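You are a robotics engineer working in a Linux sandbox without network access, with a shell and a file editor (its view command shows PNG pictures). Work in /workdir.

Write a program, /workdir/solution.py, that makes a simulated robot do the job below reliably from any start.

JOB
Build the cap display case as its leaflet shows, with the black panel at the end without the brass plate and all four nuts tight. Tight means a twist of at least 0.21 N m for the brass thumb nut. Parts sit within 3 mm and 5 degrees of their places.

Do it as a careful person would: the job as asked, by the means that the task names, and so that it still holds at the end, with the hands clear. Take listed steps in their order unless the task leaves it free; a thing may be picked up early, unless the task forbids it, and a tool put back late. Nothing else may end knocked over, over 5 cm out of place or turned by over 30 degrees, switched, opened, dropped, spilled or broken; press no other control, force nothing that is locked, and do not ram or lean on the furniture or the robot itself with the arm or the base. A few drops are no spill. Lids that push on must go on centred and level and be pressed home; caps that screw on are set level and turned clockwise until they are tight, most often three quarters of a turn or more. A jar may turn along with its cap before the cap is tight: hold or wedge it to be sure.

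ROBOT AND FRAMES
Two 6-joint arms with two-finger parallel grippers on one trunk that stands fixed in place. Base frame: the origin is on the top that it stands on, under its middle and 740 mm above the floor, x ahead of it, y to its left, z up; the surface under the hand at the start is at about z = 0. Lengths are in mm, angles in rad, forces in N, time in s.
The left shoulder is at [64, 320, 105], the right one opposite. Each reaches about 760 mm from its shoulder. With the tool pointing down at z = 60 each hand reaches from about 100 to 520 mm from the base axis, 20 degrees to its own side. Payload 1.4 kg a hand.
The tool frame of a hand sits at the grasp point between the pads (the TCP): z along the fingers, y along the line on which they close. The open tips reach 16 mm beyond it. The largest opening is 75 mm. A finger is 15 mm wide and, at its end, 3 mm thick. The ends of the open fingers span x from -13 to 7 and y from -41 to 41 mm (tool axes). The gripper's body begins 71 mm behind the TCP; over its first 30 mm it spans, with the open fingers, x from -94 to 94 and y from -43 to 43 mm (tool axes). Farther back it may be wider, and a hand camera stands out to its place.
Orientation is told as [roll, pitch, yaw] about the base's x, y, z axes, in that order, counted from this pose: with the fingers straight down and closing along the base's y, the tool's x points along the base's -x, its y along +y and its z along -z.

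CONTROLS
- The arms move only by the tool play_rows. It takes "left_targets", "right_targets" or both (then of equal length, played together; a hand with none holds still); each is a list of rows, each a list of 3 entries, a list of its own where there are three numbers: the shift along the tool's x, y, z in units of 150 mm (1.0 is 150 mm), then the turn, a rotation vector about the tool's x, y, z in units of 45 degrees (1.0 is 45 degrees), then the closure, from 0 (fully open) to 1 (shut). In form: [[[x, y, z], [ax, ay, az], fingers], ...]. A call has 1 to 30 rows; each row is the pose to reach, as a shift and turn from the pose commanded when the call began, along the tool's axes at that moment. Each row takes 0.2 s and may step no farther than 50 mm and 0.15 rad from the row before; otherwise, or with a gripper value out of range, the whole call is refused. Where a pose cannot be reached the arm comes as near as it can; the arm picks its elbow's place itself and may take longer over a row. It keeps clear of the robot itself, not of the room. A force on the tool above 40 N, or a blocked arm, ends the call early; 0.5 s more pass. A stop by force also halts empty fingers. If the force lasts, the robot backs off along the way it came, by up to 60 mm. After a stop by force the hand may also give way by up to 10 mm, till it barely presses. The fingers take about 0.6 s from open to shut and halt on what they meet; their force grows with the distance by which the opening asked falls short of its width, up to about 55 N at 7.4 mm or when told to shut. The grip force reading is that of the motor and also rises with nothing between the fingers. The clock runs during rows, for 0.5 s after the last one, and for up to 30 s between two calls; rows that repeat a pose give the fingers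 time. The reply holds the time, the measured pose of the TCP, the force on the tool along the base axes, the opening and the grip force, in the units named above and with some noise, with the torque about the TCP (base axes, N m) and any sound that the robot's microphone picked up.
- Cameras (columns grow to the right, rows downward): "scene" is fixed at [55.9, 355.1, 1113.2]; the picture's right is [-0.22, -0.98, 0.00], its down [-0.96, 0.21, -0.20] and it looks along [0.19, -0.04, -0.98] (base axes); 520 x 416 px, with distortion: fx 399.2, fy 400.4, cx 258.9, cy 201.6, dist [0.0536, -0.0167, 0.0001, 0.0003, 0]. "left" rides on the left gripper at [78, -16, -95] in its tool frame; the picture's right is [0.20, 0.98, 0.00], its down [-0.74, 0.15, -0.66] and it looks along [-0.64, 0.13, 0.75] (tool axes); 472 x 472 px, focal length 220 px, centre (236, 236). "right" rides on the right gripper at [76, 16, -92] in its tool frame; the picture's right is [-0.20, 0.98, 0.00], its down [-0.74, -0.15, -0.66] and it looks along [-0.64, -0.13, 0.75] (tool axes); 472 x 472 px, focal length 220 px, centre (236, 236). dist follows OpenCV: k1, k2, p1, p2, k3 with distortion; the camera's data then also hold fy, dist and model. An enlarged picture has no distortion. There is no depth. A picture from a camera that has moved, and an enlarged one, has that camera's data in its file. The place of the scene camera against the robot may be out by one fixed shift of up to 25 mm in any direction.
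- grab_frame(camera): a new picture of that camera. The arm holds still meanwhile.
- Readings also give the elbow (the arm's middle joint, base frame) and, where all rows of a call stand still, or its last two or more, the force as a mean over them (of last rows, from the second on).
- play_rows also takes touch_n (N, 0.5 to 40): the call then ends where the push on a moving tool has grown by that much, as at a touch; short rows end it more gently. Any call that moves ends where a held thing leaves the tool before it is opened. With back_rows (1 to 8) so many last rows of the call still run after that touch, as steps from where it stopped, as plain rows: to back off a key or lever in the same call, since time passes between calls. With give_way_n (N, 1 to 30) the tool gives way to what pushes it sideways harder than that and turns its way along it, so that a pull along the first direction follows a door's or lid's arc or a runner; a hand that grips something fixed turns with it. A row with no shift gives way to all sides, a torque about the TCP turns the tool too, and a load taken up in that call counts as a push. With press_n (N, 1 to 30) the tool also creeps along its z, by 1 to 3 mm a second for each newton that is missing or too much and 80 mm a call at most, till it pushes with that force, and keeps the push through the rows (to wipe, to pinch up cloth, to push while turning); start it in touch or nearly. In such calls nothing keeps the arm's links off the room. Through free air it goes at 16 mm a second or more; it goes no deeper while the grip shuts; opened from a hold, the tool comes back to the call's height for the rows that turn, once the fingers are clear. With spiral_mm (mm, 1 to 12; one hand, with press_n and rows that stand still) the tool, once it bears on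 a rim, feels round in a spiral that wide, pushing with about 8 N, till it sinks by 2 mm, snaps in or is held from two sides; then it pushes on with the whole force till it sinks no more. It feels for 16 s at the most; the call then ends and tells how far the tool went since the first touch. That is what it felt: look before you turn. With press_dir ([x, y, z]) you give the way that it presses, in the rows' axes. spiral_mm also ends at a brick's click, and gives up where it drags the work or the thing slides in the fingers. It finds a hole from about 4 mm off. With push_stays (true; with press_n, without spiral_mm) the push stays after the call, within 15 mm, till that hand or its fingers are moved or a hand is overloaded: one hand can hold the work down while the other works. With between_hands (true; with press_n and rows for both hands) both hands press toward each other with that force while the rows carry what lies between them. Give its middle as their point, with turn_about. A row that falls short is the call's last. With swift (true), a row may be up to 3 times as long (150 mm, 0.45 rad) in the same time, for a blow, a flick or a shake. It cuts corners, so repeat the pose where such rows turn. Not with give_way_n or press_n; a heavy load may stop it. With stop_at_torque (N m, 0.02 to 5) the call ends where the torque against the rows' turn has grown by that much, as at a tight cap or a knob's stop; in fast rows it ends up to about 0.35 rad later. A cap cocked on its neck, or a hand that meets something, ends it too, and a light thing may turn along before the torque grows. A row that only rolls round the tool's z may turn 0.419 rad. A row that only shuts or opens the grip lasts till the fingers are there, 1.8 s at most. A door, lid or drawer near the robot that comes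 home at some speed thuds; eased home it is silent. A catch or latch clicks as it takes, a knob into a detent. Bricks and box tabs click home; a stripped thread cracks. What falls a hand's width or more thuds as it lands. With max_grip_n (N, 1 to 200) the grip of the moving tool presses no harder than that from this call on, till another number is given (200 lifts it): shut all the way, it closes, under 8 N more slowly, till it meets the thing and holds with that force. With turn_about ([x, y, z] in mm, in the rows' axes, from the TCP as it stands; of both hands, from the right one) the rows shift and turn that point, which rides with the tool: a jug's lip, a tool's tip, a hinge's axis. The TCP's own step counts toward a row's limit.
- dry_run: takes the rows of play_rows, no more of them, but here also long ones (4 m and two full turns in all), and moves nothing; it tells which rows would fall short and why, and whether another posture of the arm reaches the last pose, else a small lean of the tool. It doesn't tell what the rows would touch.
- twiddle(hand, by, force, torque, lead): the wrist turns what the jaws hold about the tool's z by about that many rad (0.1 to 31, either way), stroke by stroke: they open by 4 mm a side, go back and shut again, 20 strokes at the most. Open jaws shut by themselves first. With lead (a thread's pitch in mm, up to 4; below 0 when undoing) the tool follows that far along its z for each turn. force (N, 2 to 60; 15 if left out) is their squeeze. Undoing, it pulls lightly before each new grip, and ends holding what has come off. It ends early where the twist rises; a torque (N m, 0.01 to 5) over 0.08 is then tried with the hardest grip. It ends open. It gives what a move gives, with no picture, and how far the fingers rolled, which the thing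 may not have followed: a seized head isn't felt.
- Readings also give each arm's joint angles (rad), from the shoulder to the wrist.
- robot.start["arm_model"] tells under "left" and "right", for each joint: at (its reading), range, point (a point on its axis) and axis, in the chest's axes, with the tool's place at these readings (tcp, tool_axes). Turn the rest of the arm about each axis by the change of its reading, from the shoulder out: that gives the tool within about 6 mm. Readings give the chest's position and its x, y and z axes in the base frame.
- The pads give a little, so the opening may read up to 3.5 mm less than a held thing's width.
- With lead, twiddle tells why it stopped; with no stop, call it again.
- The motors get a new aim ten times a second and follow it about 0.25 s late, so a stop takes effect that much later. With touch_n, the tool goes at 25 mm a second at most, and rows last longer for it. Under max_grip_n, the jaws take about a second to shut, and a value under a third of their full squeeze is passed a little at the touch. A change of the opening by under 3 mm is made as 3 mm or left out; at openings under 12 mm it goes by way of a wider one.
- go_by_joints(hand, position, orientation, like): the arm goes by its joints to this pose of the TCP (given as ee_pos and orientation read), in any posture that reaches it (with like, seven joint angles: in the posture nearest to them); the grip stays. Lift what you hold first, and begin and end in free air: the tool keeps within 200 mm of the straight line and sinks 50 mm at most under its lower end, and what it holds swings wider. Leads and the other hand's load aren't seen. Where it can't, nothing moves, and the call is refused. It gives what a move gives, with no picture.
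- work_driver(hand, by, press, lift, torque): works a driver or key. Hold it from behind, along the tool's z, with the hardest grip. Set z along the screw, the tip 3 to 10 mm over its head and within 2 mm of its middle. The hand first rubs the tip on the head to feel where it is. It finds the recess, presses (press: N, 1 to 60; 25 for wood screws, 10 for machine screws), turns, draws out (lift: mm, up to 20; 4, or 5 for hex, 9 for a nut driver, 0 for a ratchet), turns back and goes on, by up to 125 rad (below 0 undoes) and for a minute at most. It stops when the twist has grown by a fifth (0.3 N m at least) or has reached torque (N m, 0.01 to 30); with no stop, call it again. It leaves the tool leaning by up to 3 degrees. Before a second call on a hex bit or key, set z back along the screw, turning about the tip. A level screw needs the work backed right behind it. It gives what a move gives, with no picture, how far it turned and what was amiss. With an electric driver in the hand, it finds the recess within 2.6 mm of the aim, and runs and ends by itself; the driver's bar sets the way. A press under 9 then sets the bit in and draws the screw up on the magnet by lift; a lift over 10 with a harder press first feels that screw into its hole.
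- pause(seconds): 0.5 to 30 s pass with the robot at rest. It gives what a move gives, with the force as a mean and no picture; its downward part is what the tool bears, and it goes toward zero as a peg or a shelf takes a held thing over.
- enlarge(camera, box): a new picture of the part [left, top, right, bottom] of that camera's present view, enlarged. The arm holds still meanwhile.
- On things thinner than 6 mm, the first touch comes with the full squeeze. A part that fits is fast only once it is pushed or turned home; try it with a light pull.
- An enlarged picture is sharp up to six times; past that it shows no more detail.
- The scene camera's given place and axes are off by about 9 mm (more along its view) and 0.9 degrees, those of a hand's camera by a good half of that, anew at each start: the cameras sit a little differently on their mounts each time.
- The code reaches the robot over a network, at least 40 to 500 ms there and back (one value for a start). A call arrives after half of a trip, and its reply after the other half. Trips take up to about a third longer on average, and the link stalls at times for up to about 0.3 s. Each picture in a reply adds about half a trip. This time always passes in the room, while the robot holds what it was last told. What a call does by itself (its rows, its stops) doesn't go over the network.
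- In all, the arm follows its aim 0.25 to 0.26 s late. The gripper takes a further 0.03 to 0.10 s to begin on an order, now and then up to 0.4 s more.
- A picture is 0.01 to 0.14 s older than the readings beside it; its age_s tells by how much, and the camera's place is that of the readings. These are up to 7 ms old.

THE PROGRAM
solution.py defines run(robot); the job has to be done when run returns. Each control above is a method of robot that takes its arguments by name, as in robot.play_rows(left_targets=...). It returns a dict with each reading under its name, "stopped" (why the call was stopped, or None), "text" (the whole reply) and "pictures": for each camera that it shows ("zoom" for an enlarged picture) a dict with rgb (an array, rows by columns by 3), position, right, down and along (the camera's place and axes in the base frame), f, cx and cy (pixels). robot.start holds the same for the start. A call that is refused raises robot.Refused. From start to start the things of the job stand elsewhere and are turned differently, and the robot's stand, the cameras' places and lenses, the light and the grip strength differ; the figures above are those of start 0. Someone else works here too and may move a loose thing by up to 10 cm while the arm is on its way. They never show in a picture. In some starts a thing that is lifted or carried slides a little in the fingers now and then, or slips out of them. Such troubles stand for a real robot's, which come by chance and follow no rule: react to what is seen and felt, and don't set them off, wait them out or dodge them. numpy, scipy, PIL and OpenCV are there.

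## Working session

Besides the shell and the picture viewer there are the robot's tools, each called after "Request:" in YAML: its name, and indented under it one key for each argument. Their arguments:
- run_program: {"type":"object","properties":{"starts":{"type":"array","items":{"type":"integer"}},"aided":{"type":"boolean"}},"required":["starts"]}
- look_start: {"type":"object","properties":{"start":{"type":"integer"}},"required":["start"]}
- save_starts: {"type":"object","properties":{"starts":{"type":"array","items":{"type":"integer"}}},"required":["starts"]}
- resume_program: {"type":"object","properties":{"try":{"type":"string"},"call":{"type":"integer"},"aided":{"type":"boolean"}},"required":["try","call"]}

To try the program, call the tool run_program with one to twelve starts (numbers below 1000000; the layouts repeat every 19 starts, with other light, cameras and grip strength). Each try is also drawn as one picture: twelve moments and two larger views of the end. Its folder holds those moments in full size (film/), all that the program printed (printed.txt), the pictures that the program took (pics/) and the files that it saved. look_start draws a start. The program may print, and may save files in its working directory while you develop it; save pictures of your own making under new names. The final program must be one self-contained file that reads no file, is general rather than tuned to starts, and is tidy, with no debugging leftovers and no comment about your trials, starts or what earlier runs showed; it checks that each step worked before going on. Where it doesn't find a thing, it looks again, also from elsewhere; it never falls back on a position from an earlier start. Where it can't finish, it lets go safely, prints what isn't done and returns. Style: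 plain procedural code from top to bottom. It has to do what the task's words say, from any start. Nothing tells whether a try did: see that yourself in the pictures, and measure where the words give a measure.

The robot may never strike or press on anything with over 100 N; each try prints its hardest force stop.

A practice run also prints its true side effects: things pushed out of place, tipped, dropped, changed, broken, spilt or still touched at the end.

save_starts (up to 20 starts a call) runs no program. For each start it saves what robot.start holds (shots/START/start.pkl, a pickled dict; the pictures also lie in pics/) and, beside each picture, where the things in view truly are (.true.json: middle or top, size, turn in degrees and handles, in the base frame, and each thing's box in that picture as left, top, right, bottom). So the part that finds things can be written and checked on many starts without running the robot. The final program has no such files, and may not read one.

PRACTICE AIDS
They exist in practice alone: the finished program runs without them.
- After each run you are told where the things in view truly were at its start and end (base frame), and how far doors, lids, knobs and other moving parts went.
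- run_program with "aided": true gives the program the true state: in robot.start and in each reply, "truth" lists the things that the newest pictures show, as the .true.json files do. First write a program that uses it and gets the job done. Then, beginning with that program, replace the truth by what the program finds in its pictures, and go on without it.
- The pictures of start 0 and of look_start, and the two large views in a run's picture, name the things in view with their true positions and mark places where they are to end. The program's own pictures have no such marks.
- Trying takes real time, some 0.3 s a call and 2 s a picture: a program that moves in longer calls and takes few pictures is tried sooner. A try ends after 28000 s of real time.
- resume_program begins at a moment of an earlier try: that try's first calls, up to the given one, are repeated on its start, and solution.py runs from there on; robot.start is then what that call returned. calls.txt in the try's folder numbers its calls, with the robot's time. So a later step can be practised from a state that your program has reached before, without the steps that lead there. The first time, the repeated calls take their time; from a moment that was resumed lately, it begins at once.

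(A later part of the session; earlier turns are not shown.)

Request:
run_program:
  starts: [59,60,62,64,65,67,73,74,76,77,80,82]

```text
start 59: the program ran to its end; ended at 3677 s after 2095 calls; force stops 0; side effects: none; picture: runs/041_start59/film.png
truly, at the start (base frame, mm): case plinth middle [336.0, 219.0, 79.0], turned -92.0 degrees; slotted post middle [102.0, 525.0, 76.0], turned -61.0 degrees; slotted post middle [158.0, 555.0, 76.0], turned -61.0 degrees; slotted post middle [133.0, 469.0, 76.0], turned -61.0 degrees; slotted post middle [189.0, 499.0, 76.0], turned -61.0 degrees; short panel middle [422.0, 379.0, 68.0], turned -2.0 degrees; back panel middle [423.0, 417.0, 68.0], turned -2.0 degrees; long panel middle [425.0, 455.0, 68.0], turned -2.0 degrees; long panel middle [426.0, 493.0, 68.0], turned -2.0 degrees; cap block middle [491.0, 610.0, 41.0], turned -180.0 degrees; case lid middle [280.0, -79.0, 14.0], turned 84.0 degrees; brass thumb nut middle [201.0, -282.0, 7.0], turned 46.0 degrees; brass thumb nut middle [321.0, -269.0, 7.0], turned 44.0 degrees; brass thumb nut middle [384.0, -329.0, 7.0], turned -127.0 degrees; brass thumb nut middle [491.0, -252.0, 7.0], turned 0.0 degrees; post holder middle [145.0, 512.0, 14.0], turned -61.0 degrees
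truly, at the end (base frame, mm): case plinth middle [316.0, 93.0, 79.0], turned -76.0 degrees; slotted post middle [481.0, 33.0, 80.0], turned -166.0 degrees; slotted post middle [151.0, 154.0, 80.0], turned -167.0 degrees; slotted post middle [435.0, 222.0, 80.0], turned -76.0 degrees; slotted post middle [198.0, -37.0, 80.0], turned -168.0 degrees; short panel middle [174.0, 59.0, 84.0], turned -76.0 degrees; back panel middle [458.0, 128.0, 84.0], turned -76.0 degrees; long panel middle [401.0, 295.0, 14.0], turned 8.0 degrees; long panel middle [425.0, 494.0, 67.0], turned -1.0 degrees; cap block middle [350.0, 100.0, 65.0], turned -166.0 degrees; case lid middle [363.0, -164.0, 14.0], turned 100.0 degrees; cotton reel middle [235.0, -500.0, 21.0], turned 90.0 degrees; cotton reel middle [295.0, -500.0, 21.0], turned 90.0 degrees; measuring tape middle [305.0, -425.0, 11.0], turned -90.0 degrees; post holder middle [145.0, 512.0, 14.0], turned -61.0 degrees; cotton reel middle [355.0, -500.0, 21.0], turned 90.0 degrees
Not done: long panel 1, long panel 2, the lid, finding the closed case, nut 1, nut 2, nut 3, nut 4; the long panel is not to be seen.
calls 2095 real 2345

start 60: the program ran to its end; ended at 4159 s after 2142 calls; force stops 0; side effects: none; picture: runs/041_start60/film.png
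truly, at the start (base frame, mm): case plinth middle [332.0, 221.0, 79.0], turned -88.0 degrees; slotted post middle [143.0, 631.0, 76.0], turned -104.0 degrees; slotted post middle [205.0, 615.0, 76.0], turned -104.0 degrees; slotted post middle [128.0, 569.0, 76.0], turned -104.0 degrees; slotted post middle [190.0, 553.0, 76.0], turned -104.0 degrees; short panel middle [350.0, 376.0, 68.0], turned 3.0 degrees; back panel middle [348.0, 414.0, 68.0], turned 3.0 degrees; long panel middle [346.0, 452.0, 68.0], turned 3.0 degrees; long panel middle [344.0, 490.0, 68.0], turned 3.0 degrees; cap block middle [369.0, 616.0, 41.0], turned -65.0 degrees; case lid middle [336.0, -40.0, 14.0], turned -89.0 degrees; brass thumb nut middle [266.0, -344.0, 7.0], turned -29.0 degrees; brass thumb nut middle [247.0, -203.0, 7.0], turned 135.0 degrees; brass thumb nut middle [315.0, -238.0, 7.0], turned 91.0 degrees; brass thumb nut middle [564.0, -258.0, 7.0], turned -128.0 degrees; post holder middle [166.0, 592.0, 14.0], turned -104.0 degrees
truly, at the end (base frame, mm): case plinth middle [308.0, 92.0, 79.0], turned -76.0 degrees; slotted post middle [142.0, 153.0, 80.0], turned 104.0 degrees; slotted post middle [190.0, -38.0, 80.0], turned 104.0 degrees; slotted post middle [474.0, 32.0, 80.0], turned 104.0 degrees; slotted post middle [427.0, 223.0, 80.0], turned -166.0 degrees; short panel middle [167.0, 58.0, 84.0], turned -76.0 degrees; back panel middle [450.0, 128.0, 84.0], turned -76.0 degrees; long panel middle [332.0, -3.0, 84.0], turned 14.0 degrees; long panel middle [284.0, 187.0, 84.0], turned 14.0 degrees; cap block middle [343.0, 101.0, 65.0], turned -170.0 degrees; case lid middle [310.0, 91.0, 158.0], turned -76.0 degrees; brass thumb nut middle [426.0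, 222.0, 154.0], turned -38.0 degrees; brass thumb nut middle [190.0, -38.0, 154.0], turned 104.0 degrees; brass thumb nut middle [143.0, 152.0, 154.0], turned 65.0 degrees; brass thumb nut middle [473.0, 32.0, 154.0], turned 4.0 degrees; thimble middle [235.0, -425.0, 11.0], turned -90.0 degrees
The case is built and its four nuts are tight.
calls 2142 real 3170

start 62: the program ran to its end; ended at 3233 s after 2056 calls; force stops 0; side effects: none; picture: runs/041_start62/film.png
truly, at the start (base frame, mm): case plinth middle [306.0, 211.0, 79.0], turned -93.0 degrees; slotted post middle [208.0, 630.0, 76.0], turned -102.0 degrees; slotted post middle [270.0, 617.0, 76.0], turned -102.0 degrees; slotted post middle [195.0, 567.0, 76.0], turned -102.0 degrees; slotted post middle [257.0, 554.0, 76.0], turned -102.0 degrees; short panel middle [347.0, 379.0, 67.0], turned 3.0 degrees; back panel middle [345.0, 411.0, 67.0], turned 3.0 degrees; long panel middle [343.0, 448.0, 67.0], turned 3.0 degrees; long panel middle [341.0, 486.0, 67.0], turned 3.0 degrees; cap block middle [596.0, 588.0, 41.0], turned -102.0 degrees; case lid middle [352.0, -44.0, 14.0], turned -90.0 degrees; brass thumb nut middle [319.0, -300.0, 7.0], turned 172.0 degrees; brass thumb nut middle [302.0, -245.0, 7.0], turned 147.0 degrees; brass thumb nut middle [451.0, -296.0, 7.0], turned -11.0 degrees; brass thumb nut middle [502.0, -217.0, 7.0], turned 62.0 degrees; button tin middle [388.0, -425.0, 13.0], turned -90.0 degrees
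truly, at the end (base frame, mm): case plinth middle [306.0, 95.0, 79.0], turned -74.0 degrees; slotted post middle [192.0, -38.0, 80.0], turned 105.0 degrees; slotted post middle [473.0, 40.0, 80.0], turned -165.0 degrees; slotted post middle [420.0, 229.0, 80.0], turned -166.0 degrees; slotted post middle [139.0, 150.0, 80.0], turned -165.0 degrees; short panel middle [166.0, 56.0, 84.0], turned -74.0 degrees; back panel middle [446.0, 135.0, 84.0], turned -74.0 degrees; long panel middle [332.0, 1.0, 84.0], turned 16.0 degrees; long panel middle [279.0, 190.0, 84.0], turned 16.0 degrees; cap block middle [339.0, 105.0, 65.0], turned -88.0 degrees; case lid middle [306.0, 94.0, 158.0], turned -74.0 degrees; brass thumb nut middle [139.0, 150.0, 154.0], turned 147.0 degrees; brass thumb nut middle [192.0, -39.0, 154.0], turned 117.0 degrees; brass thumb nut middle [473.0, 40.0, 154.0], turned -2.0 degrees; brass thumb nut middle [420.0, 229.0, 154.0], turned 79.0 degrees; thimble middle [235.0, -425.0, 11.0], turned -90.0 degrees
The case is built and its four nuts are tight.
calls 2056 real 2673

start 64: the program ran to its end; ended at 4471 s after 2179 calls; force stops 0; side effects: none; picture: runs/041_start64/film.png
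truly, at the start (base frame, mm): case plinth middle [333.0, 198.0, 79.0], turned -91.0 degrees; slotted post middle [217.0, 629.0, 76.0], turned -71.0 degrees; slotted post middle [277.0, 650.0, 76.0], turned -71.0 degrees; slotted post middle [237.0, 569.0, 76.0], turned -71.0 degrees; slotted post middle [298.0, 590.0, 76.0], turned -71.0 degrees; short panel middle [285.0, 362.0, 68.0], turned 9.0 degrees; back panel middle [279.0, 399.0, 68.0], turned 9.0 degrees; long panel middle [274.0, 437.0, 68.0], turned 9.0 degrees; long panel middle [268.0, 474.0, 68.0], turned 9.0 degrees; cap block middle [551.0, 614.0, 41.0], turned 73.0 degrees; case lid middle [355.0, -55.0, 14.0], turned -90.0 degrees; brass thumb nut middle [127.0, -173.0, 7.0], turned -16.0 degrees; brass thumb nut middle [243.0, -233.0, 7.0], turned 14.0 degrees; brass thumb nut middle [341.0, -272.0, 7.0], turned 23.0 degrees; brass thumb nut middle [501.0, -227.0, 7.0], turned 118.0 degrees; button tin middle [388.0, -425.0, 13.0], turned -90.0 degrees
truly, at the end (base frame, mm): case plinth middle [298.0, 91.0, 79.0], turned -76.0 degrees; slotted post middle [133.0, 150.0, 80.0], turned -163.0 degrees; slotted post middle [416.0, 223.0, 80.0], turned -76.0 degrees; slotted post middle [465.0, 32.0, 80.0], turned -165.0 degrees; slotted post middle [182.0, -40.0, 80.0], turned -164.0 degrees; short panel middle [157.0, 55.0, 84.0], turned -76.0 degrees; back panel middle [440.0, 128.0, 84.0], turned -76.0 degrees; long panel middle [275.0, 186.0, 84.0], turned 14.0 degrees; long panel middle [324.0, -4.0, 84.0], turned 14.0 degrees; cap block middle [333.0, 99.0, 65.0], turned 90.0 degrees; case lid middle [298.0, 91.0, 158.0], turned -76.0 degrees; brass thumb nut middle [464.0, 33.0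, 154.0], turned -19.0 degrees; brass thumb nut middle [182.0, -40.0, 154.0], turned -12.0 degrees; brass thumb nut middle [415.0, 222.0, 154.0], turned -43.0 degrees; brass thumb nut middle [133.0, 150.0, 154.0], turned 80.0 degrees; thimble middle [235.0, -425.0, 11.0], turned -90.0 degrees
The case is built and its four nuts are tight.
calls 2179 real 3168

start 65: the program ran to its end; ended at 3111 s after 1677 calls; force stops 0; side effects: none; picture: runs/041_start65/film.png
truly, at the start (base frame, mm): case plinth middle [348.0, 262.0, 79.0], turned -89.0 degrees; slotted post middle [149.0, 686.0, 76.0], turned -90.0 degrees; slotted post middle [213.0, 686.0, 76.0], turned -90.0 degrees; slotted post middle [149.0, 622.0, 76.0], turned -90.0 degrees; slotted post middle [213.0, 622.0, 76.0], turned -90.0 degrees; short panel middle [267.0, 423.0, 68.0], turned -1.0 degrees; back panel middle [268.0, 461.0, 68.0], turned -1.0 degrees; long panel middle [269.0, 499.0, 68.0], turned -1.0 degrees; long panel middle [270.0, 537.0, 68.0], turned -1.0 degrees; cap block middle [381.0, 663.0, 41.0], turned -32.0 degrees; case lid middle [321.0, -7.0, 14.0], turned -88.0 degrees; brass thumb nut middle [247.0, -200.0, 7.0], turned -2.0 degrees; brass thumb nut middle [445.0, -204.0, 7.0], turned -166.0 degrees; brass thumb nut middle [354.0, -211.0, 7.0], turned 78.0 degrees; brass thumb nut middle [462.0, -277.0, 7.0], turned 8.0 degrees; button tin middle [388.0, -375.0, 13.0], turned -90.0 degrees
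truly, at the end (base frame, mm): case plinth middle [326.0, 102.0, 79.0], turned -75.0 degrees; slotted post middle [149.0, 686.0, 76.0], turned -90.0 degrees; short panel middle [267.0, 430.0, 67.0], turned -2.0 degrees; back panel middle [268.0, 461.0, 67.0], turned -2.0 degrees; long panel middle [269.0, 499.0, 67.0], turned -2.0 degrees; long panel middle [270.0, 536.0, 67.0], turned -2.0 degrees; cap block middle [170.0, 386.0, 38.0], turned -96.0 degrees; case lid middle [378.0, -163.0, 14.0], turned -84.0 degrees; brass thumb nut middle [435.0, -106.0, 10.0], turned 3.0 degrees; brass thumb nut middle [314.0, -118.0, 10.0], turned -151.0 degrees; brass thumb nut middle [323.0, -214.0, 10.0], turned 73.0 degrees; brass thumb nut middle [444.0, -201.0, 10.0], turned 15.0 degrees; cotton reel middle [295.0, -450.0, 21.0], turned 90.0 degrees; cotton reel middle [235.0, -450.0, 21.0], turned 90.0 degrees; cotton reel middle [355.0, -450.0, 21.0], turned 90.0 degrees; thimble middle [235.0, -375.0, 11.0], turned -90.0 degrees
Not done: the cap block, post 1, post 2, post 3, post 4, the short panel, the black panel, long panel 1, long panel 2, the lid, finding the closed case, nut 1, nut 2, nut 3, nut 4; the cap block is not to be seen.
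calls 1677 real 1475

start 67: the program ran to its end; ended at 3588 s after 2110 calls; force stops 0; side effects: none; picture: runs/041_start67/film.png
truly, at the start (base frame, mm): case plinth middle [340.0, 208.0, 79.0], turned -89.0 degrees; slotted post middle [181.0, 619.0, 76.0], turned -97.0 degrees; slotted post middle [244.0, 611.0, 76.0], turned -97.0 degrees; slotted post middle [173.0, 556.0, 76.0], turned -103.0 degrees; slotted post middle [237.0, 548.0, 76.0], turned -97.0 degrees; short panel middle [355.0, 379.0, 67.0], turned 0.0 degrees; back panel middle [355.0, 411.0, 68.0], turned 0.0 degrees; long panel middle [355.0, 449.0, 68.0], turned 0.0 degrees; long panel middle [355.0, 487.0, 68.0], turned 0.0 degrees; cap block middle [602.0, 535.0, 41.0], turned -148.0 degrees; case lid middle [342.0, -45.0, 14.0], turned -88.0 degrees; brass thumb nut middle [129.0, -101.0, 7.0], turned -132.0 degrees; brass thumb nut middle [251.0, -211.0, 7.0], turned -138.0 degrees; brass thumb nut middle [360.0, -229.0, 7.0], turned 163.0 degrees; brass thumb nut middle [508.0, -211.0, 7.0], turned 86.0 degrees; button tin middle [388.0, -425.0, 13.0], turned -90.0 degrees
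truly, at the end (base frame, mm): case plinth middle [293.0, 93.0, 79.0], turned -75.0 degrees; slotted post middle [409.0, 226.0, 80.0], turned -165.0 degrees; slotted post middle [178.0, -40.0, 80.0], turned -165.0 degrees; slotted post middle [460.0, 36.0, 80.0], turned 105.0 degrees; slotted post middle [127.0, 150.0, 80.0], turned -167.0 degrees; short panel middle [152.0, 55.0, 84.0], turned -75.0 degrees; back panel middle [435.0, 132.0, 84.0], turned -75.0 degrees; long panel middle [319.0, -2.0, 84.0], turned 15.0 degrees; long panel middle [268.0, 187.0, 84.0], turned 15.0 degrees; cap block middle [328.0, 101.0, 65.0], turned 122.0 degrees; case lid middle [294.0, 92.0, 158.0], turned -75.0 degrees; brass thumb nut middle [409.0, 226.0, 154.0], turned 75.0 degrees; brass thumb nut middle [127.0, 150.0, 154.0], turned -152.0 degrees; brass thumb nut middle [178.0, -39.0, 154.0], turned 154.0 degrees; brass thumb nut middle [460.0, 36.0, 154.0], turned 84.0 degrees; thimble middle [235.0, -425.0, 11.0], turned -90.0 degrees
The case is built and its four nuts are tight.
calls 2110 real 2748

start 73: the program ran to its end; ended at 3634 s after 2268 calls; force stops 0; side effects: none; picture: runs/041_start73/film.png
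truly, at the start (base frame, mm): case plinth middle [323.0, 199.0, 79.0], turned -91.0 degrees; slotted post middle [239.0, 603.0, 76.0], turned -93.0 degrees; slotted post middle [302.0, 600.0, 76.0], turned -93.0 degrees; slotted post middle [235.0, 539.0, 76.0], turned -93.0 degrees; slotted post middle [299.0, 536.0, 76.0], turned -93.0 degrees; short panel middle [263.0, 358.0, 68.0], turned 7.0 degrees; back panel middle [258.0, 396.0, 68.0], turned 7.0 degrees; long panel middle [254.0, 434.0, 68.0], turned 7.0 degrees; long panel middle [249.0, 471.0, 68.0], turned 7.0 degrees; cap block middle [451.0, 587.0, 41.0], turned 2.0 degrees; case lid middle [355.0, -55.0, 14.0], turned -90.0 degrees; brass thumb nut middle [345.0, -209.0, 7.0], turned 128.0 degrees; brass thumb nut middle [428.0, -348.0, 7.0], turned -103.0 degrees; brass thumb nut middle [570.0, -93.0, 7.0], turned 77.0 degrees; brass thumb nut middle [416.0, -284.0, 7.0], turned -95.0 degrees; post holder middle [269.0, 570.0, 14.0], turned -93.0 degrees
truly, at the end (base frame, mm): case plinth middle [315.0, 98.0, 79.0], turned -75.0 degrees; slotted post middle [149.0, 155.0, 80.0], turned -166.0 degrees; slotted post middle [199.0, -34.0, 80.0], turned -165.0 degrees; slotted post middle [482.0, 42.0, 80.0], turned -168.0 degrees; slotted post middle [431.0, 231.0, 80.0], turned -74.0 degrees; short panel middle [174.0, 61.0, 84.0], turned -75.0 degrees; back panel middle [456.0, 136.0, 84.0], turned -75.0 degrees; long panel middle [339.0, 5.0, 84.0], turned 15.0 degrees; long panel middle [289.0, 192.0, 84.0], turned 15.0 degrees; cap block middle [350.0, 108.0, 65.0], turned -166.0 degrees; case lid middle [315.0, 97.0, 158.0], turned -75.0 degrees; brass thumb nut middle [200.0, -34.0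, 154.0], turned 118.0 degrees; brass thumb nut middle [149.0, 155.0, 154.0], turned -135.0 degrees; brass thumb nut middle [482.0, 42.0, 154.0], turned 160.0 degrees; brass thumb nut middle [431.0, 231.0, 154.0], turned -88.0 degrees; thimble middle [235.0, -425.0, 11.0], turned -90.0 degrees
The case is built and its four nuts are tight.
calls 2268 real 2849

start 74: the program ran to its end; ended at 3262 s after 2070 calls; force stops 0; side effects: none; picture: runs/041_start74/film.png
truly, at the start (base frame, mm): case plinth middle [323.0, 311.0, 79.0], turned -92.0 degrees; slotted post middle [95.0, 590.0, 76.0], turned -84.0 degrees; slotted post middle [159.0, 597.0, 76.0], turned -84.0 degrees; slotted post middle [102.0, 527.0, 76.0], turned -84.0 degrees; slotted post middle [166.0, 534.0, 76.0], turned -84.0 degrees; short panel middle [379.0, 479.0, 68.0], turned 3.0 degrees; back panel middle [377.0, 517.0, 68.0], turned 3.0 degrees; long panel middle [375.0, 555.0, 68.0], turned 3.0 degrees; long panel middle [373.0, 593.0, 68.0], turned 3.0 degrees; cap block middle [507.0, 716.0, 41.0], turned 77.0 degrees; case lid middle [355.0, 45.0, 14.0], turned -90.0 degrees; brass thumb nut middle [122.0, -93.0, 7.0], turned 86.0 degrees; brass thumb nut middle [322.0, -164.0, 7.0], turned 165.0 degrees; brass thumb nut middle [297.0, -219.0, 7.0], turned -137.0 degrees; brass thumb nut middle [380.0, -187.0, 7.0], turned 31.0 degrees; button tin middle [388.0, -325.0, 13.0], turned -90.0 degrees
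truly, at the end (base frame, mm): case plinth middle [322.0, 97.0, 79.0], turned -76.0 degrees; slotted post middle [441.0, 227.0, 80.0], turned -165.0 degrees; slotted post middle [204.0, -33.0, 80.0], turned 104.0 degrees; slotted post middle [157.0, 158.0, 80.0], turned 104.0 degrees; slotted post middle [488.0, 37.0, 80.0], turned 104.0 degrees; short panel middle [181.0, 63.0, 84.0], turned -76.0 degrees; back panel middle [465.0, 132.0, 84.0], turned -76.0 degrees; long panel middle [345.0, 2.0, 84.0], turned 14.0 degrees; long panel middle [299.0, 193.0, 84.0], turned 14.0 degrees; cap block middle [356.0, 105.0, 65.0], turned 89.0 degrees; case lid middle [324.0, 96.0, 158.0], turned -76.0 degrees; brass thumb nut middle [441.0, 228.0, 154.0], turned 91.0 degrees; brass thumb nut middle [157.0, 158.0, 154.0], turned 66.0 degrees; brass thumb nut middle [204.0, -33.0, 154.0], turned -166.0 degrees; brass thumb nut middle [488.0, 37.0, 154.0], turned 42.0 degrees; cotton reel middle [295.0, -400.0, 21.0], turned 90.0 degrees
The case is built and its four nuts are tight.
calls 2070 real 2720

start 76: the simulator could not run this start; take another

start 77: the program ran to its end; ended at 3738 s after 2049 calls; force stops 0; side effects: none; picture: runs/041_start77/film.png
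truly, at the start (base frame, mm): case plinth middle [328.0, 215.0, 79.0], turned -89.0 degrees; slotted post middle [221.0, 636.0, 76.0], turned -111.0 degrees; slotted post middle [281.0, 613.0, 76.0], turned -111.0 degrees; slotted post middle [198.0, 576.0, 76.0], turned -111.0 degrees; slotted post middle [258.0, 553.0, 76.0], turned -111.0 degrees; short panel middle [339.0, 369.0, 68.0], turned -5.0 degrees; back panel middle [341.0, 406.0, 68.0], turned -5.0 degrees; long panel middle [344.0, 444.0, 68.0], turned -5.0 degrees; long panel middle [348.0, 481.0, 67.0], turned -5.0 degrees; cap block middle [436.0, 589.0, 41.0], turned -87.0 degrees; case lid middle [340.0, -69.0, 14.0], turned -87.0 degrees; brass thumb nut middle [125.0, -197.0, 7.0], turned -10.0 degrees; brass thumb nut middle [178.0, -245.0, 7.0], turned 161.0 degrees; brass thumb nut middle [446.0, -306.0, 7.0], turned 87.0 degrees; brass thumb nut middle [497.0, -305.0, 7.0], turned 12.0 degrees; button tin middle [388.0, -425.0, 13.0], turned -90.0 degrees
truly, at the end (base frame, mm): case plinth middle [305.0, 99.0, 79.0], turned -76.0 degrees; slotted post middle [423.0, 230.0, 80.0], turned -164.0 degrees; slotted post middle [187.0, -31.0, 80.0], turned 104.0 degrees; slotted post middle [470.0, 39.0, 80.0], turned 105.0 degrees; slotted post middle [139.0, 159.0, 80.0], turned -166.0 degrees; short panel middle [162.0, 65.0, 84.0], turned -76.0 degrees; back panel middle [447.0, 135.0, 84.0], turned -76.0 degrees; long panel middle [328.0, 4.0, 84.0], turned 14.0 degrees; long panel middle [281.0, 194.0, 84.0], turned 14.0 degrees; cap block middle [339.0, 109.0, 65.0], turned 169.0 degrees; case lid middle [305.0, 98.0, 158.0], turned -76.0 degrees; brass thumb nut middle [187.0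, -31.0, 154.0], turned -50.0 degrees; brass thumb nut middle [140.0, 159.0, 154.0], turned 128.0 degrees; brass thumb nut middle [470.0, 39.0, 154.0], turned 88.0 degrees; brass thumb nut middle [423.0, 230.0, 154.0], turned 33.0 degrees; thimble middle [235.0, -425.0, 11.0], turned -90.0 degrees
The case is built and its four nuts are tight.
calls 2049 real 3049

start 80: the simulator could not run this start; take another

start 82: the program ran to its end; ended at 3364 s after 2025 calls; force stops 0; side effects: none; picture: runs/041_start82/film.png
truly, at the start (base frame, mm): case plinth middle [344.0, 209.0, 79.0], turned -90.0 degrees; slotted post middle [222.0, 646.0, 76.0], turned -118.0 degrees; slotted post middle [279.0, 616.0, 76.0], turned -118.0 degrees; slotted post middle [192.0, 589.0, 76.0], turned -118.0 degrees; slotted post middle [249.0, 560.0, 76.0], turned -118.0 degrees; short panel middle [299.0, 372.0, 68.0], turned -10.0 degrees; back panel middle [305.0, 409.0, 68.0], turned -10.0 degrees; long panel middle [312.0, 447.0, 68.0], turned -10.0 degrees; long panel middle [319.0, 484.0, 68.0], turned -10.0 degrees; cap block middle [582.0, 513.0, 41.0], turned 123.0 degrees; case lid middle [333.0, -84.0, 14.0], turned -100.0 degrees; brass thumb nut middle [262.0, -259.0, 7.0], turned -144.0 degrees; brass thumb nut middle [359.0, -260.0, 7.0], turned -90.0 degrees; brass thumb nut middle [370.0, -329.0, 7.0], turned 161.0 degrees; brass thumb nut middle [437.0, -272.0, 7.0], turned 115.0 degrees; button tin middle [388.0, -425.0, 13.0], turned -90.0 degrees
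truly, at the end (base frame, mm): case plinth middle [310.0, 101.0, 79.0], turned -76.0 degrees; slotted post middle [192.0, -30.0, 80.0], turned 104.0 degrees; slotted post middle [428.0, 232.0, 80.0], turned -166.0 degrees; slotted post middle [476.0, 41.0, 80.0], turned 106.0 degrees; slotted post middle [144.0, 160.0, 80.0], turned 104.0 degrees; short panel middle [168.0, 66.0, 84.0], turned -76.0 degrees; back panel middle [451.0, 137.0, 84.0], turned -76.0 degrees; long panel middle [333.0, 5.0, 84.0], turned 14.0 degrees; long panel middle [286.0, 195.0, 84.0], turned 14.0 degrees; cap block middle [343.0, 109.0, 65.0], turned -14.0 degrees; case lid middle [309.0, 100.0, 158.0], turned -76.0 degrees; brass thumb nut middle [144.0, 160.0, 154.0], turned -179.0 degrees; brass thumb nut middle [192.0, -30.0, 154.0], turned -122.0 degrees; brass thumb nut middle [476.0, 41.0, 154.0], turned 172.0 degrees; brass thumb nut middle [428.0, 231.0, 154.0], turned 110.0 degrees; thimble middle [235.0, -425.0, 11.0], turned -90.0 degrees
The case is built and its four nuts are tight.
calls 2025 real 2763
```

```bash
cd /workdir; cat tmp/ev.sh; tmp/ev.sh runs/041_* | cut -c1-200
```

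```text
#!/bin/bash
# events per run
for d in "$@"; do echo "== $d"; awk '/STEP/{s=$3" "$4" "$5" "$6} /TROUBLE|AGAIN|STOPPED|NOTE|WIDTH|HAND SEARCH|NOT DOWN|PUT DOWN|CLEAR|PECK/{print s" | "$0}' $d/out.txt | sed 's/the commanded pose is now the measured one//' | cut -c1-170; done
== runs/041_start59
8 post 3  | [965] STOPPED play_rows stopped in row 11 (left hand): the held thing left the tool; 
8 post 3  | [965] NOTE heard thud
8 post 3  | [966] AGAIN the arm was stopped in row 11 (left hand): the held thing left the tool; 
8 post 3  | [966] TROUBLE the arm was stopped in row 11 (left hand): the held thing left the tool; 
12 long panel 1 | [1314] STOPPED play_rows stopped in row 4 (left hand): the held thing left the tool; 
12 long panel 1 | [1314] NOTE heard thud
12 long panel 1 | [1315] AGAIN the arm was stopped in row 4 (left hand): the held thing left the tool; 
12 long panel 1 | [1315] TROUBLE the arm was stopped in row 4 (left hand): the held thing left the tool; 
12 long panel 1 | [1707] TROUBLE the long panel is not to be seen
12 long panel 1 | [2094] TROUBLE the long panel is not to be seen
== runs/041_start60
2 gathering the nuts | [557] TROUBLE the nut is no longer in its place
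== runs/041_start62
== runs/041_start64
2 gathering the nuts | [550] TROUBLE the nut is no longer in its place
13 long panel 2 | [1373] TROUBLE the long panel is no longer in its place
== runs/041_start65
5 the cap block | [727] STOPPED play_rows stopped in row 15 (left hand): the held thing left the tool; 
5 the cap block | [727] NOTE heard thud
5 the cap block | [728] AGAIN the arm was stopped in row 15 (left hand): the held thing left the tool; 
5 the cap block | [728] TROUBLE the arm was stopped in row 15 (left hand): the held thing left the tool; 
5 the cap block | [1213] TROUBLE the cap block is not to be seen
5 the cap block | [1676] TROUBLE the cap block is not to be seen
== runs/041_start67
5 the cap block | [776] STOPPED play_rows stopped in row 7 (left hand): the held thing left the tool; 
5 the cap block | [777] AGAIN the arm was stopped in row 7 (left hand): the held thing left the tool; 
5 the cap block | [777] TROUBLE the arm was stopped in row 7 (left hand): the held thing left the tool; 
5 the cap block | [779] CLEAR a pose is out of reach
14 the lid  | [1469] PECK (-0.3, 0)
16 nut 1  | [1527] PECK (-0.3, 0)
17 nut 2  | [1679] PECK (-0.3, 0)
== runs/041_start73
3 sliding the lid | [571] TROUBLE the lid is no longer in its place
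== runs/041_start74
== runs/041_start77
== runs/041_start82
18 nut 3  | [1674] PECK (-0.3, 0)
18 nut 3  | [1681] PECK (-1.8, 0)
```

View /workdir/runs/041_start59/film.png

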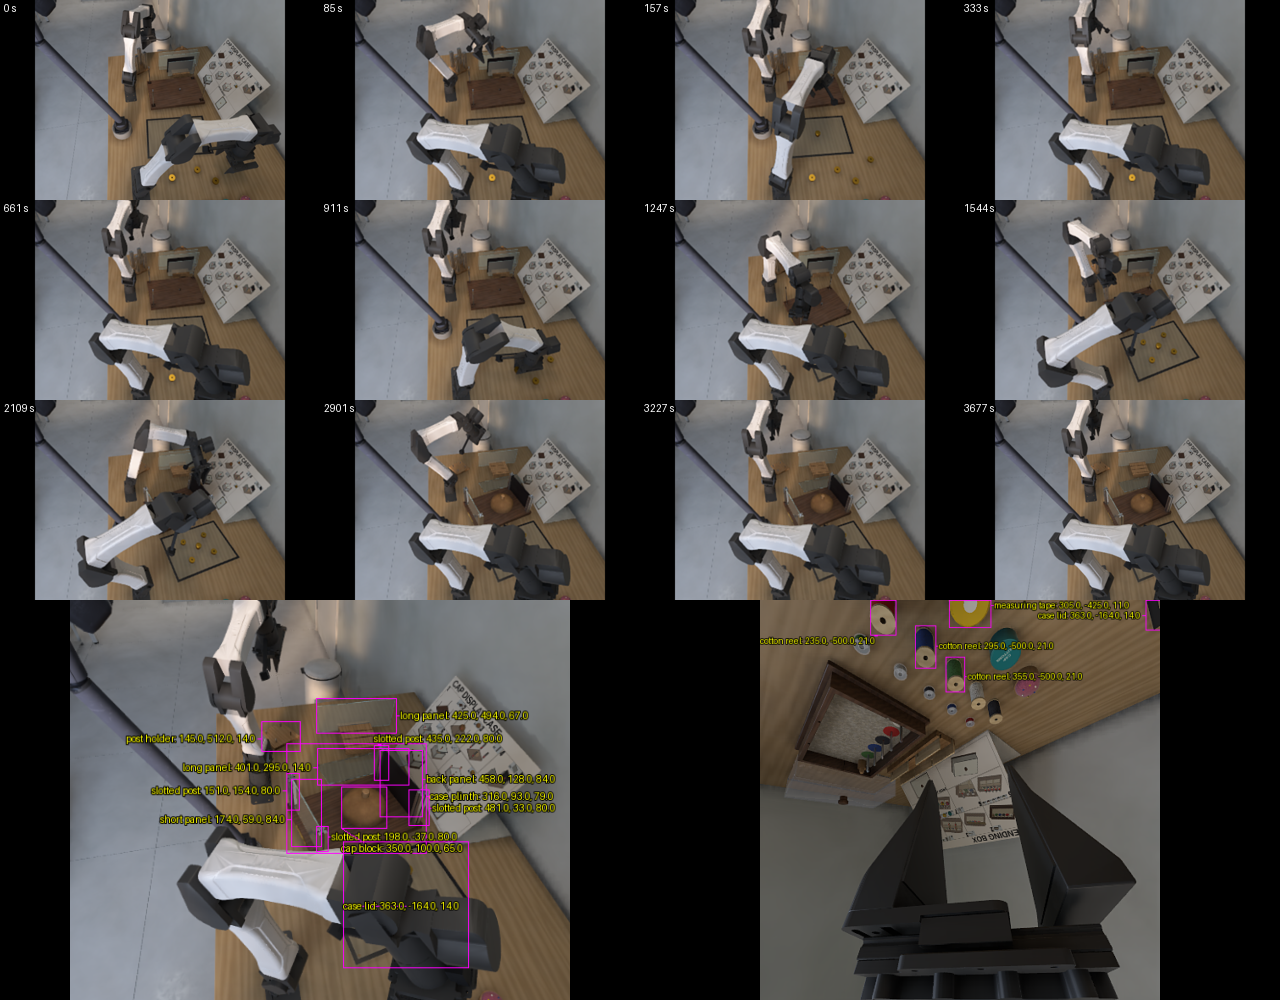

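View /workdir/runs/041_start65/film.png

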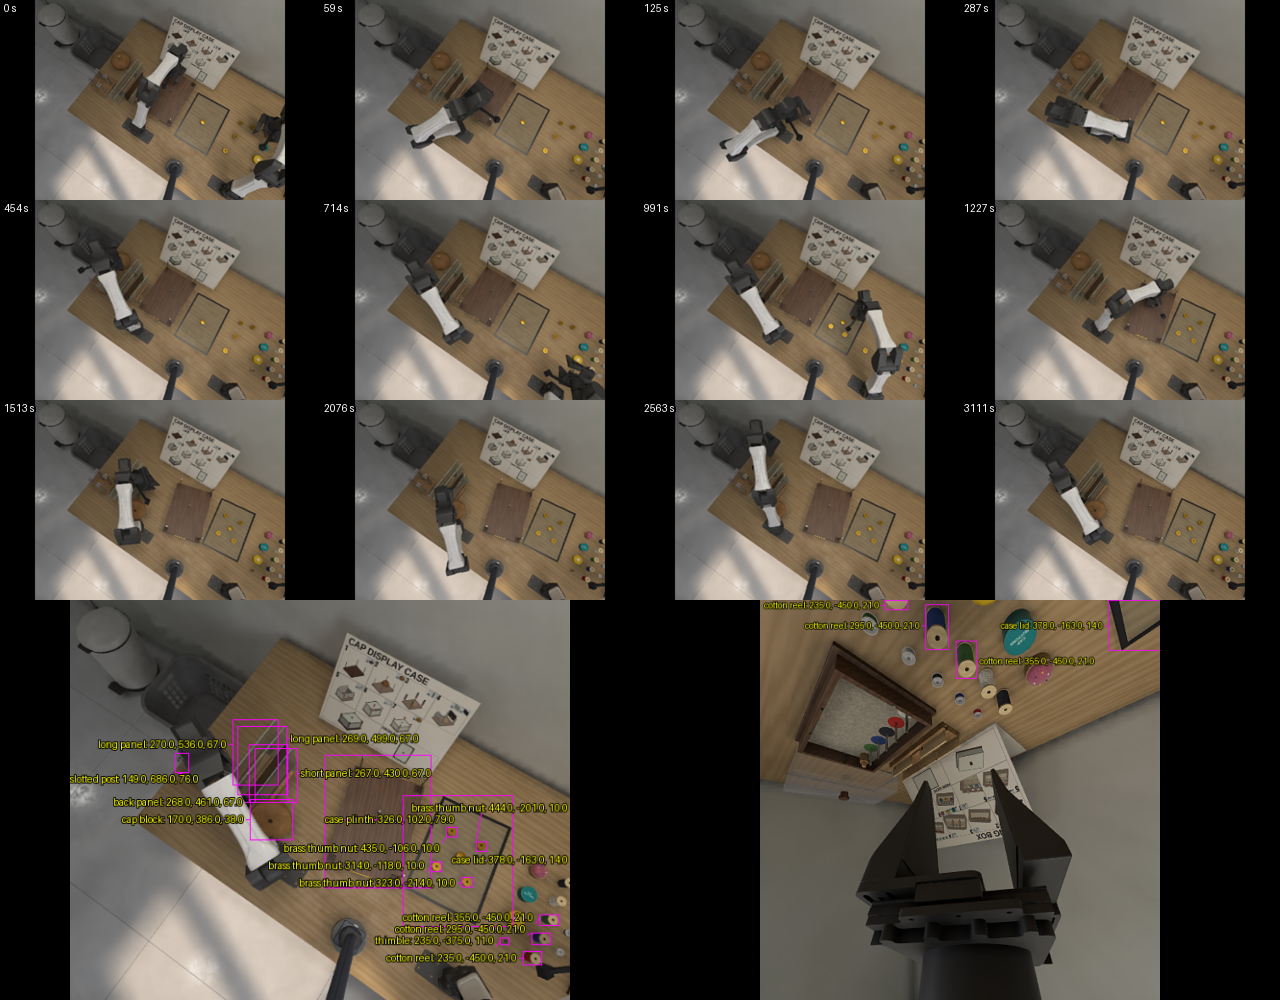

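```bash
cd /workdir; ls runs/041_start59/film runs/041_start59 | head -40; grep -n -B6 -A14 "STOPPED" runs/041_start59/out.txt | cut -c1-190 | sed -n 1,70p; grep -B6 -A10 "STOPPED" runs/041_start65/out.txt | cut -c1-190;  grep -B6 -A14 "STOPPED" runs/041_start67/out.txt | cut -c1-190; cat tmp/v5.py
```

```text
runs/041_start59:
calls.txt
film
film.png
k0007_over_plinth.pkl
k0093_plate.pkl
k0095_over_plinth.pkl
k0095_scene_plinth.pkl
k0096_over_plinth.pkl
k0198_survey_post.pkl
k0208_locate_post.pkl
k0218_locate_post.pkl
k0228_locate_post.pkl
k0237_locate_post.pkl
k0258_survey_cap.pkl
k0267_locate_cap.pkl
k0287_survey_long.pkl
k0299_locate_long.pkl
k0312_locate_long.pkl
k0324_locate_long.pkl
k0337_locate_long.pkl
k0357_survey_short.pkl
k0370_locate_short.pkl
k0390_survey_black.pkl
k0403_locate_black.pkl
k0425_survey_lid.pkl
k0437_locate_lid.pkl
k0459_survey_nut.pkl
k0469_locate_nut.pkl
k0479_locate_nut.pkl
k0488_locate_nut.pkl
k0498_locate_nut.pkl
k0504_hover_nut.pkl
k0525_hover_nut.pkl
k0551_hover_nut.pkl
k0577_hover_nut.pkl
k0596_hover_lid.pkl
k0626_locate_lid.pkl
k0633_hover_plinth.pkl
k0665_locate_plinth.pkl
202-[953] CHECKPOINT 8 real 961 s
203-[953] STEP 8 post 3
204-[953] grasp post 0.26 tilt 42 [  0.   0. -20.]
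205-[959] hover post [184.1 500.  140.5] d [-0.1 -0.   0.6] [-0.4 -1.1 -0.1] yaw 29.5 lean [-0.2 -0.2] agree 0.65 
206-[962] gripped 21.8 [-0.45  0.02 -0.2   0.04  1.48  0.84]
207-[963] lifted [ 0.44  0.07 -3.16] [ 0.5 -1.3 -2.3] 21.8
208:[965] STOPPED play_rows stopped in row 11 (left hand): the held thing left the tool; the commanded pose is now the measured one
209-[965] NOTE heard thud
210-[966] AGAIN the arm was stopped in row 11 (left hand): the held thing left the tool; the commanded pose is now the measured one
211-[966] TROUBLE the arm was stopped in row 11 (left hand): the held thing left the tool; the commanded pose is now the measured one
212-[983] locate plinth [311.8  93.5   0.5] d [-0.1  0.   0.2] [-0.1 -0.5  0.5] yaw 13.8 lean [-0.   0.1] agree 0.76 
213-[993] locate post [128.1 469.7 140.9] d [-0.2 -0.1  0.6] [-0.4 -0.3  0.7] yaw 29.3 lean [-0.2  0.2] agree 0.83 
214-[993] pattern 1.18
215-[1003] locate post [285.3 385.9 143.1] d [ 1.6 -0.7  7.5] [-0.8 -0.8  3.1] yaw 30.3 lean [ 0.1 -1.8] agree 0.15 
216-[1003] pattern -0.07
217-[1003] locate post [299.3 380.3 139.8] d [ 0.5 -0.4 -6.4] [ 1.  -0.5 -0.2] yaw 1.4 lean [-0.4 -0.5] agree 0.15 
218-[1003] pattern 0.14
219-[1003] SURVEY post 10 [155.67 415.67 256.89 516.89   0.4 ] (0, -12, 12)
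220-[1033] locate post [252.8 416.8 130.3] d [ 0.  -0.3  1.6] [-1.5  0.6  2.3] yaw 24.3 lean [-0.3 -0.2] agree 0.72 
221-[1033] pattern 0.94
222-[1034] grasp post 0.21 tilt 33 [  0.   0. -44.]
--
349-[1300] CHECKPOINT 12 real 1360 s
350-[1300] STEP 12 long panel 1
351-[1300] grasp long panel 0.07 tilt 52 [ 40.   0. -26.]
352-[1307] hover long panel [419.1 453.5 127.5] d [0.3 0.  0.2] [-0.9  0.5 -0.4] yaw -2.0 lean [-0.1 -2.6] agree 0.92 
353-[1310] gripped 2.5 [ 0.01  0.12 -0.15  1.26  0.75  0.64]
354-[1311] lifted [-0.64  1.   -2.73] [ 0.  -0.1 -3. ] 2.3
355:[1314] STOPPED play_rows stopped in row 4 (left hand): the held thing left the tool; the commanded pose is now the measured one
356-[1314] NOTE heard thud
357-[1315] AGAIN the arm was stopped in row 4 (left hand): the held thing left the tool; the commanded pose is now the measured one
358-[1315] TROUBLE the arm was stopped in row 4 (left hand): the held thing left the tool; the commanded pose is now the measured one
359-[1332] locate plinth [310.8  93.4   0.3] d [-0.   0.  -0.3] [-1.   0.1  0.3] yaw 13.5 lean [-0.  0.] agree 0.64 
360-[1332] locate plinth [318.3  94.4  -0.3] d [0.1 0.2 1.2] [-7.6  0.4 -0.3] yaw 13.0 lean [ 0.2 -0.1] agree 0.46 
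361-[1346] locate long panel [262.7 242.6 126.8] d [ 4.4 -0.  -0.4] [-45.4  -9.7  -0.2] yaw 6.6 lean [ 0.5 -4.4] agree 0.19 
362-[1346] pattern -0.04
363-[1346] locate long panel [267.1 246.3 125.4] d [-0.4  0.   0.2] [-32.2  -0.4  -1.6] yaw -6.9 lean [0.1 0.4] agree 0.30 
364-[1346] bright 0.66
365-[1346] other panel
366-[1359] locate long panel [419.8 490.7 127.4] d [ 1.6 -0.1  0.7] [-1.9 -0.6  0.3] yaw -1.4 lean [-0.1 -4. ] agree 0.88 
367-[1359] pattern 0.60
368-[1359] SURVEY long panel 10 [176.58 436.58 127.72 387.72   0.12] (0, 16)
369-[1392] locate long panel [304.  233.6 128. ] d [-0.1 -0.  -0.4] [11.9  1.3  1. ] yaw -2.5 lean [0.  0.1] agree 0.36 
[711] CHECKPOINT 5 real 682 s
[711] STEP 5 the cap block
[712] grasp cap block 0.28 tilt 20 [ 0.  0. 78.]
[718] hover cap block [369.9 659.4  -0.5] d [0. 0. 0.] [1.5 0.1 0.1] yaw 1.0 lean [-0.  -0.1] agree 0.63 
[723] gripped 20.5 [ 0.04 -0.22  0.06 -0.12 -0.24  0.23]
[724] lifted [ 0.78 -0.74  4.52] [-3.  -2.6 -3. ] 20.5
[727] STOPPED play_rows stopped in row 15 (left hand): the held thing left the tool; the commanded pose is now the measured one
[727] NOTE heard thud
[728] AGAIN the arm was stopped in row 15 (left hand): the held thing left the tool; the commanded pose is now the measured one
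[728] TROUBLE the arm was stopped in row 15 (left hand): the held thing left the tool; the commanded pose is now the measured one
[745] locate plinth [310.7 100.8   1. ] d [-0.2  0.  -0.1] [-0.8  0.2  1. ] yaw 13.9 lean [-0.   0.2] agree 0.81 
[745] plinth [ 0.    0.   -1.09  2.18  5.4   0.  ] [-2.1  -4.56] 1.0972993588847977
[745] drag (-146.0, -98.0, 118) [ 1.8  -8.02] tilt 19.999999999999993 0.07466071152755664 0.10330600219020511
[751] hover plinth [311.1 100.    0.4] d [-0.  -0.   0.2] [ 0.2 -0.8  0.4] yaw 14.1 lean [-0.  0.] agree 0.79 
[754] gripped 5.3
[775] locate plinth [310.   99.8  -0.2] d [ 0.   0.3 -0.7] [ 2.4  0.3 -0.2] yaw 14.8 lean [0.3 0. ] agree 0.74 
[775] plinth [ 0.    0.   -0.25  1.25  4.59  0.  ] [-0.34 -4.48] 0.24985990873097164
[763] CHECKPOINT 5 real 694 s
[763] STEP 5 the cap block
[764] grasp cap block 0.25 tilt 55 [ 0.  0. 78.]
[770] hover cap block [612.1 541.9   0.6] d [-0. -0.  0.] [-0.8  0.3  0.7] yaw 0.1 lean [-0.  -0.1] agree 0.48 
[774] gripped 20.5 [-0.03  0.01  0.04  0.12  0.33 -0.22]
[775] lifted [ 0.42  0.73 -6.43] [-1.3 -0.4 -1.8] 20.5
[776] STOPPED play_rows stopped in row 7 (left hand): the held thing left the tool; the commanded pose is now the measured one
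[777] AGAIN the arm was stopped in row 7 (left hand): the held thing left the tool; the commanded pose is now the measured one
[777] TROUBLE the arm was stopped in row 7 (left hand): the held thing left the tool; the commanded pose is now the measured one
[779] CLEAR a pose is out of reach
[794] locate plinth [307.4  95.1  -1.6] d [-0.   0.1 -0.2] [-0.  -1.7 -1.6] yaw 15.3 lean [0.1 0. ] agree 0.68 
[794] plinth [ 0.    0.    0.31 -2.49  0.82  0.  ] [ 3.01 -0.49] -0.30874355779048734
[803] locate cap block [612.1 546.1   0.1] d [ 0.  -0.  -0.8] [ 0.   4.2 -0.5] yaw -0.7 lean [-0.1 -0.1] agree 0.57 
[803] locate cap block [627.5 553.2  -0.7] d [-0.  -0.  -0.1] [-8.6 -4.6 -1.3] yaw -0.1 lean [-0.  0.] agree 0.19 
[804] grasp cap block 0.24 tilt 55 [ 0.  0. 78.]
[809] hover cap block [610.7 546.3   0.7] d [-0. -0.  0.] [-1.4  0.2  0.5] yaw -0.7 lean [-0.1 -0.1] agree 0.50 
[813] gripped 20.5 [-0.01 -0.11  0.05 -0.08  0.12 -0.17]
[814] lifted [-0.42  0.36 -8.88] [-0.5 -0.3 -2.4] 20.5
[822] case_left plinth [306.7  95.3  -0.3] d [-0.1  0.   0. ] [-0.6  0.3 -0.3] yaw 15.3 lean [-0.   0.1] agree 0.22 
[825] case_right plinth [307.4  95.4  -0.3] d [-0.  -0.   0.1] [ 0.1  0.2 -0.3] yaw 15.4 lean [-0.  0.] agree 0.58 
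[825] held cap block [339.2 106.1  80.1] d [-0.7 -0.2  0. ] [ 1.2 -0.6  0.2] yaw -89.6 lean [ 0.7 -0.1] agree 0.76 
import sys; sys.path.insert(0,'/workdir')
from lab import *
G=load_src(*ALL)
P=np.array([float(x) for x in sys.argv[1].split(',')]); half=int(sys.argv[2])
ims=[]
for f in sys.argv[3:]:
  for g in sorted(glob.glob('/workdir/runs/'+f+'*')):
    d=unpack(g)
    for s in d['shots']:
        for p in s['pictures']:
            c=G['apply'](G['inv'](s['eye']),P[None])
            if G['in_sight'](s,c,p)[0]:
                u,v=G['project'](p,c)[0]; r=half*p['f']/c[0,2]
                M=np.array([[236/r,0,236-u*236/r],[0,236/r,236-v*236/r]])
                ims.append((r,cv2.warpAffine(bright(p['rgb']),M,(472,472),flags=cv2.INTER_CUBIC)))
ims.sort(key=lambda x:-x[0])
print([int(i[0]) for i in ims])
grid([i[1] for i in ims[:9]],3)
```

```bash
cd /workdir/tmp; python3 v5.py 390,295,14 190 041_start59/k13 041_start59/k14; cp a.png b.png; python3 v5.py 158,386,38 110 041_start65/k08 041_start65/k09 041_start65/k10
```

```text
[496, 415, 398, 354, 352, 337, 333, 331, 224, 208, 208, 180, 171, 171, 170, 163, 150, 146, 144, 139, 134, 133, 130, 127, 125, 123, 122, 121, 118, 117, 116, 110, 106, 97, 97]
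[141, 103, 103, 103, 103, 103, 103, 103, 102, 100, 99, 93, 84, 81, 77, 68, 64]
```

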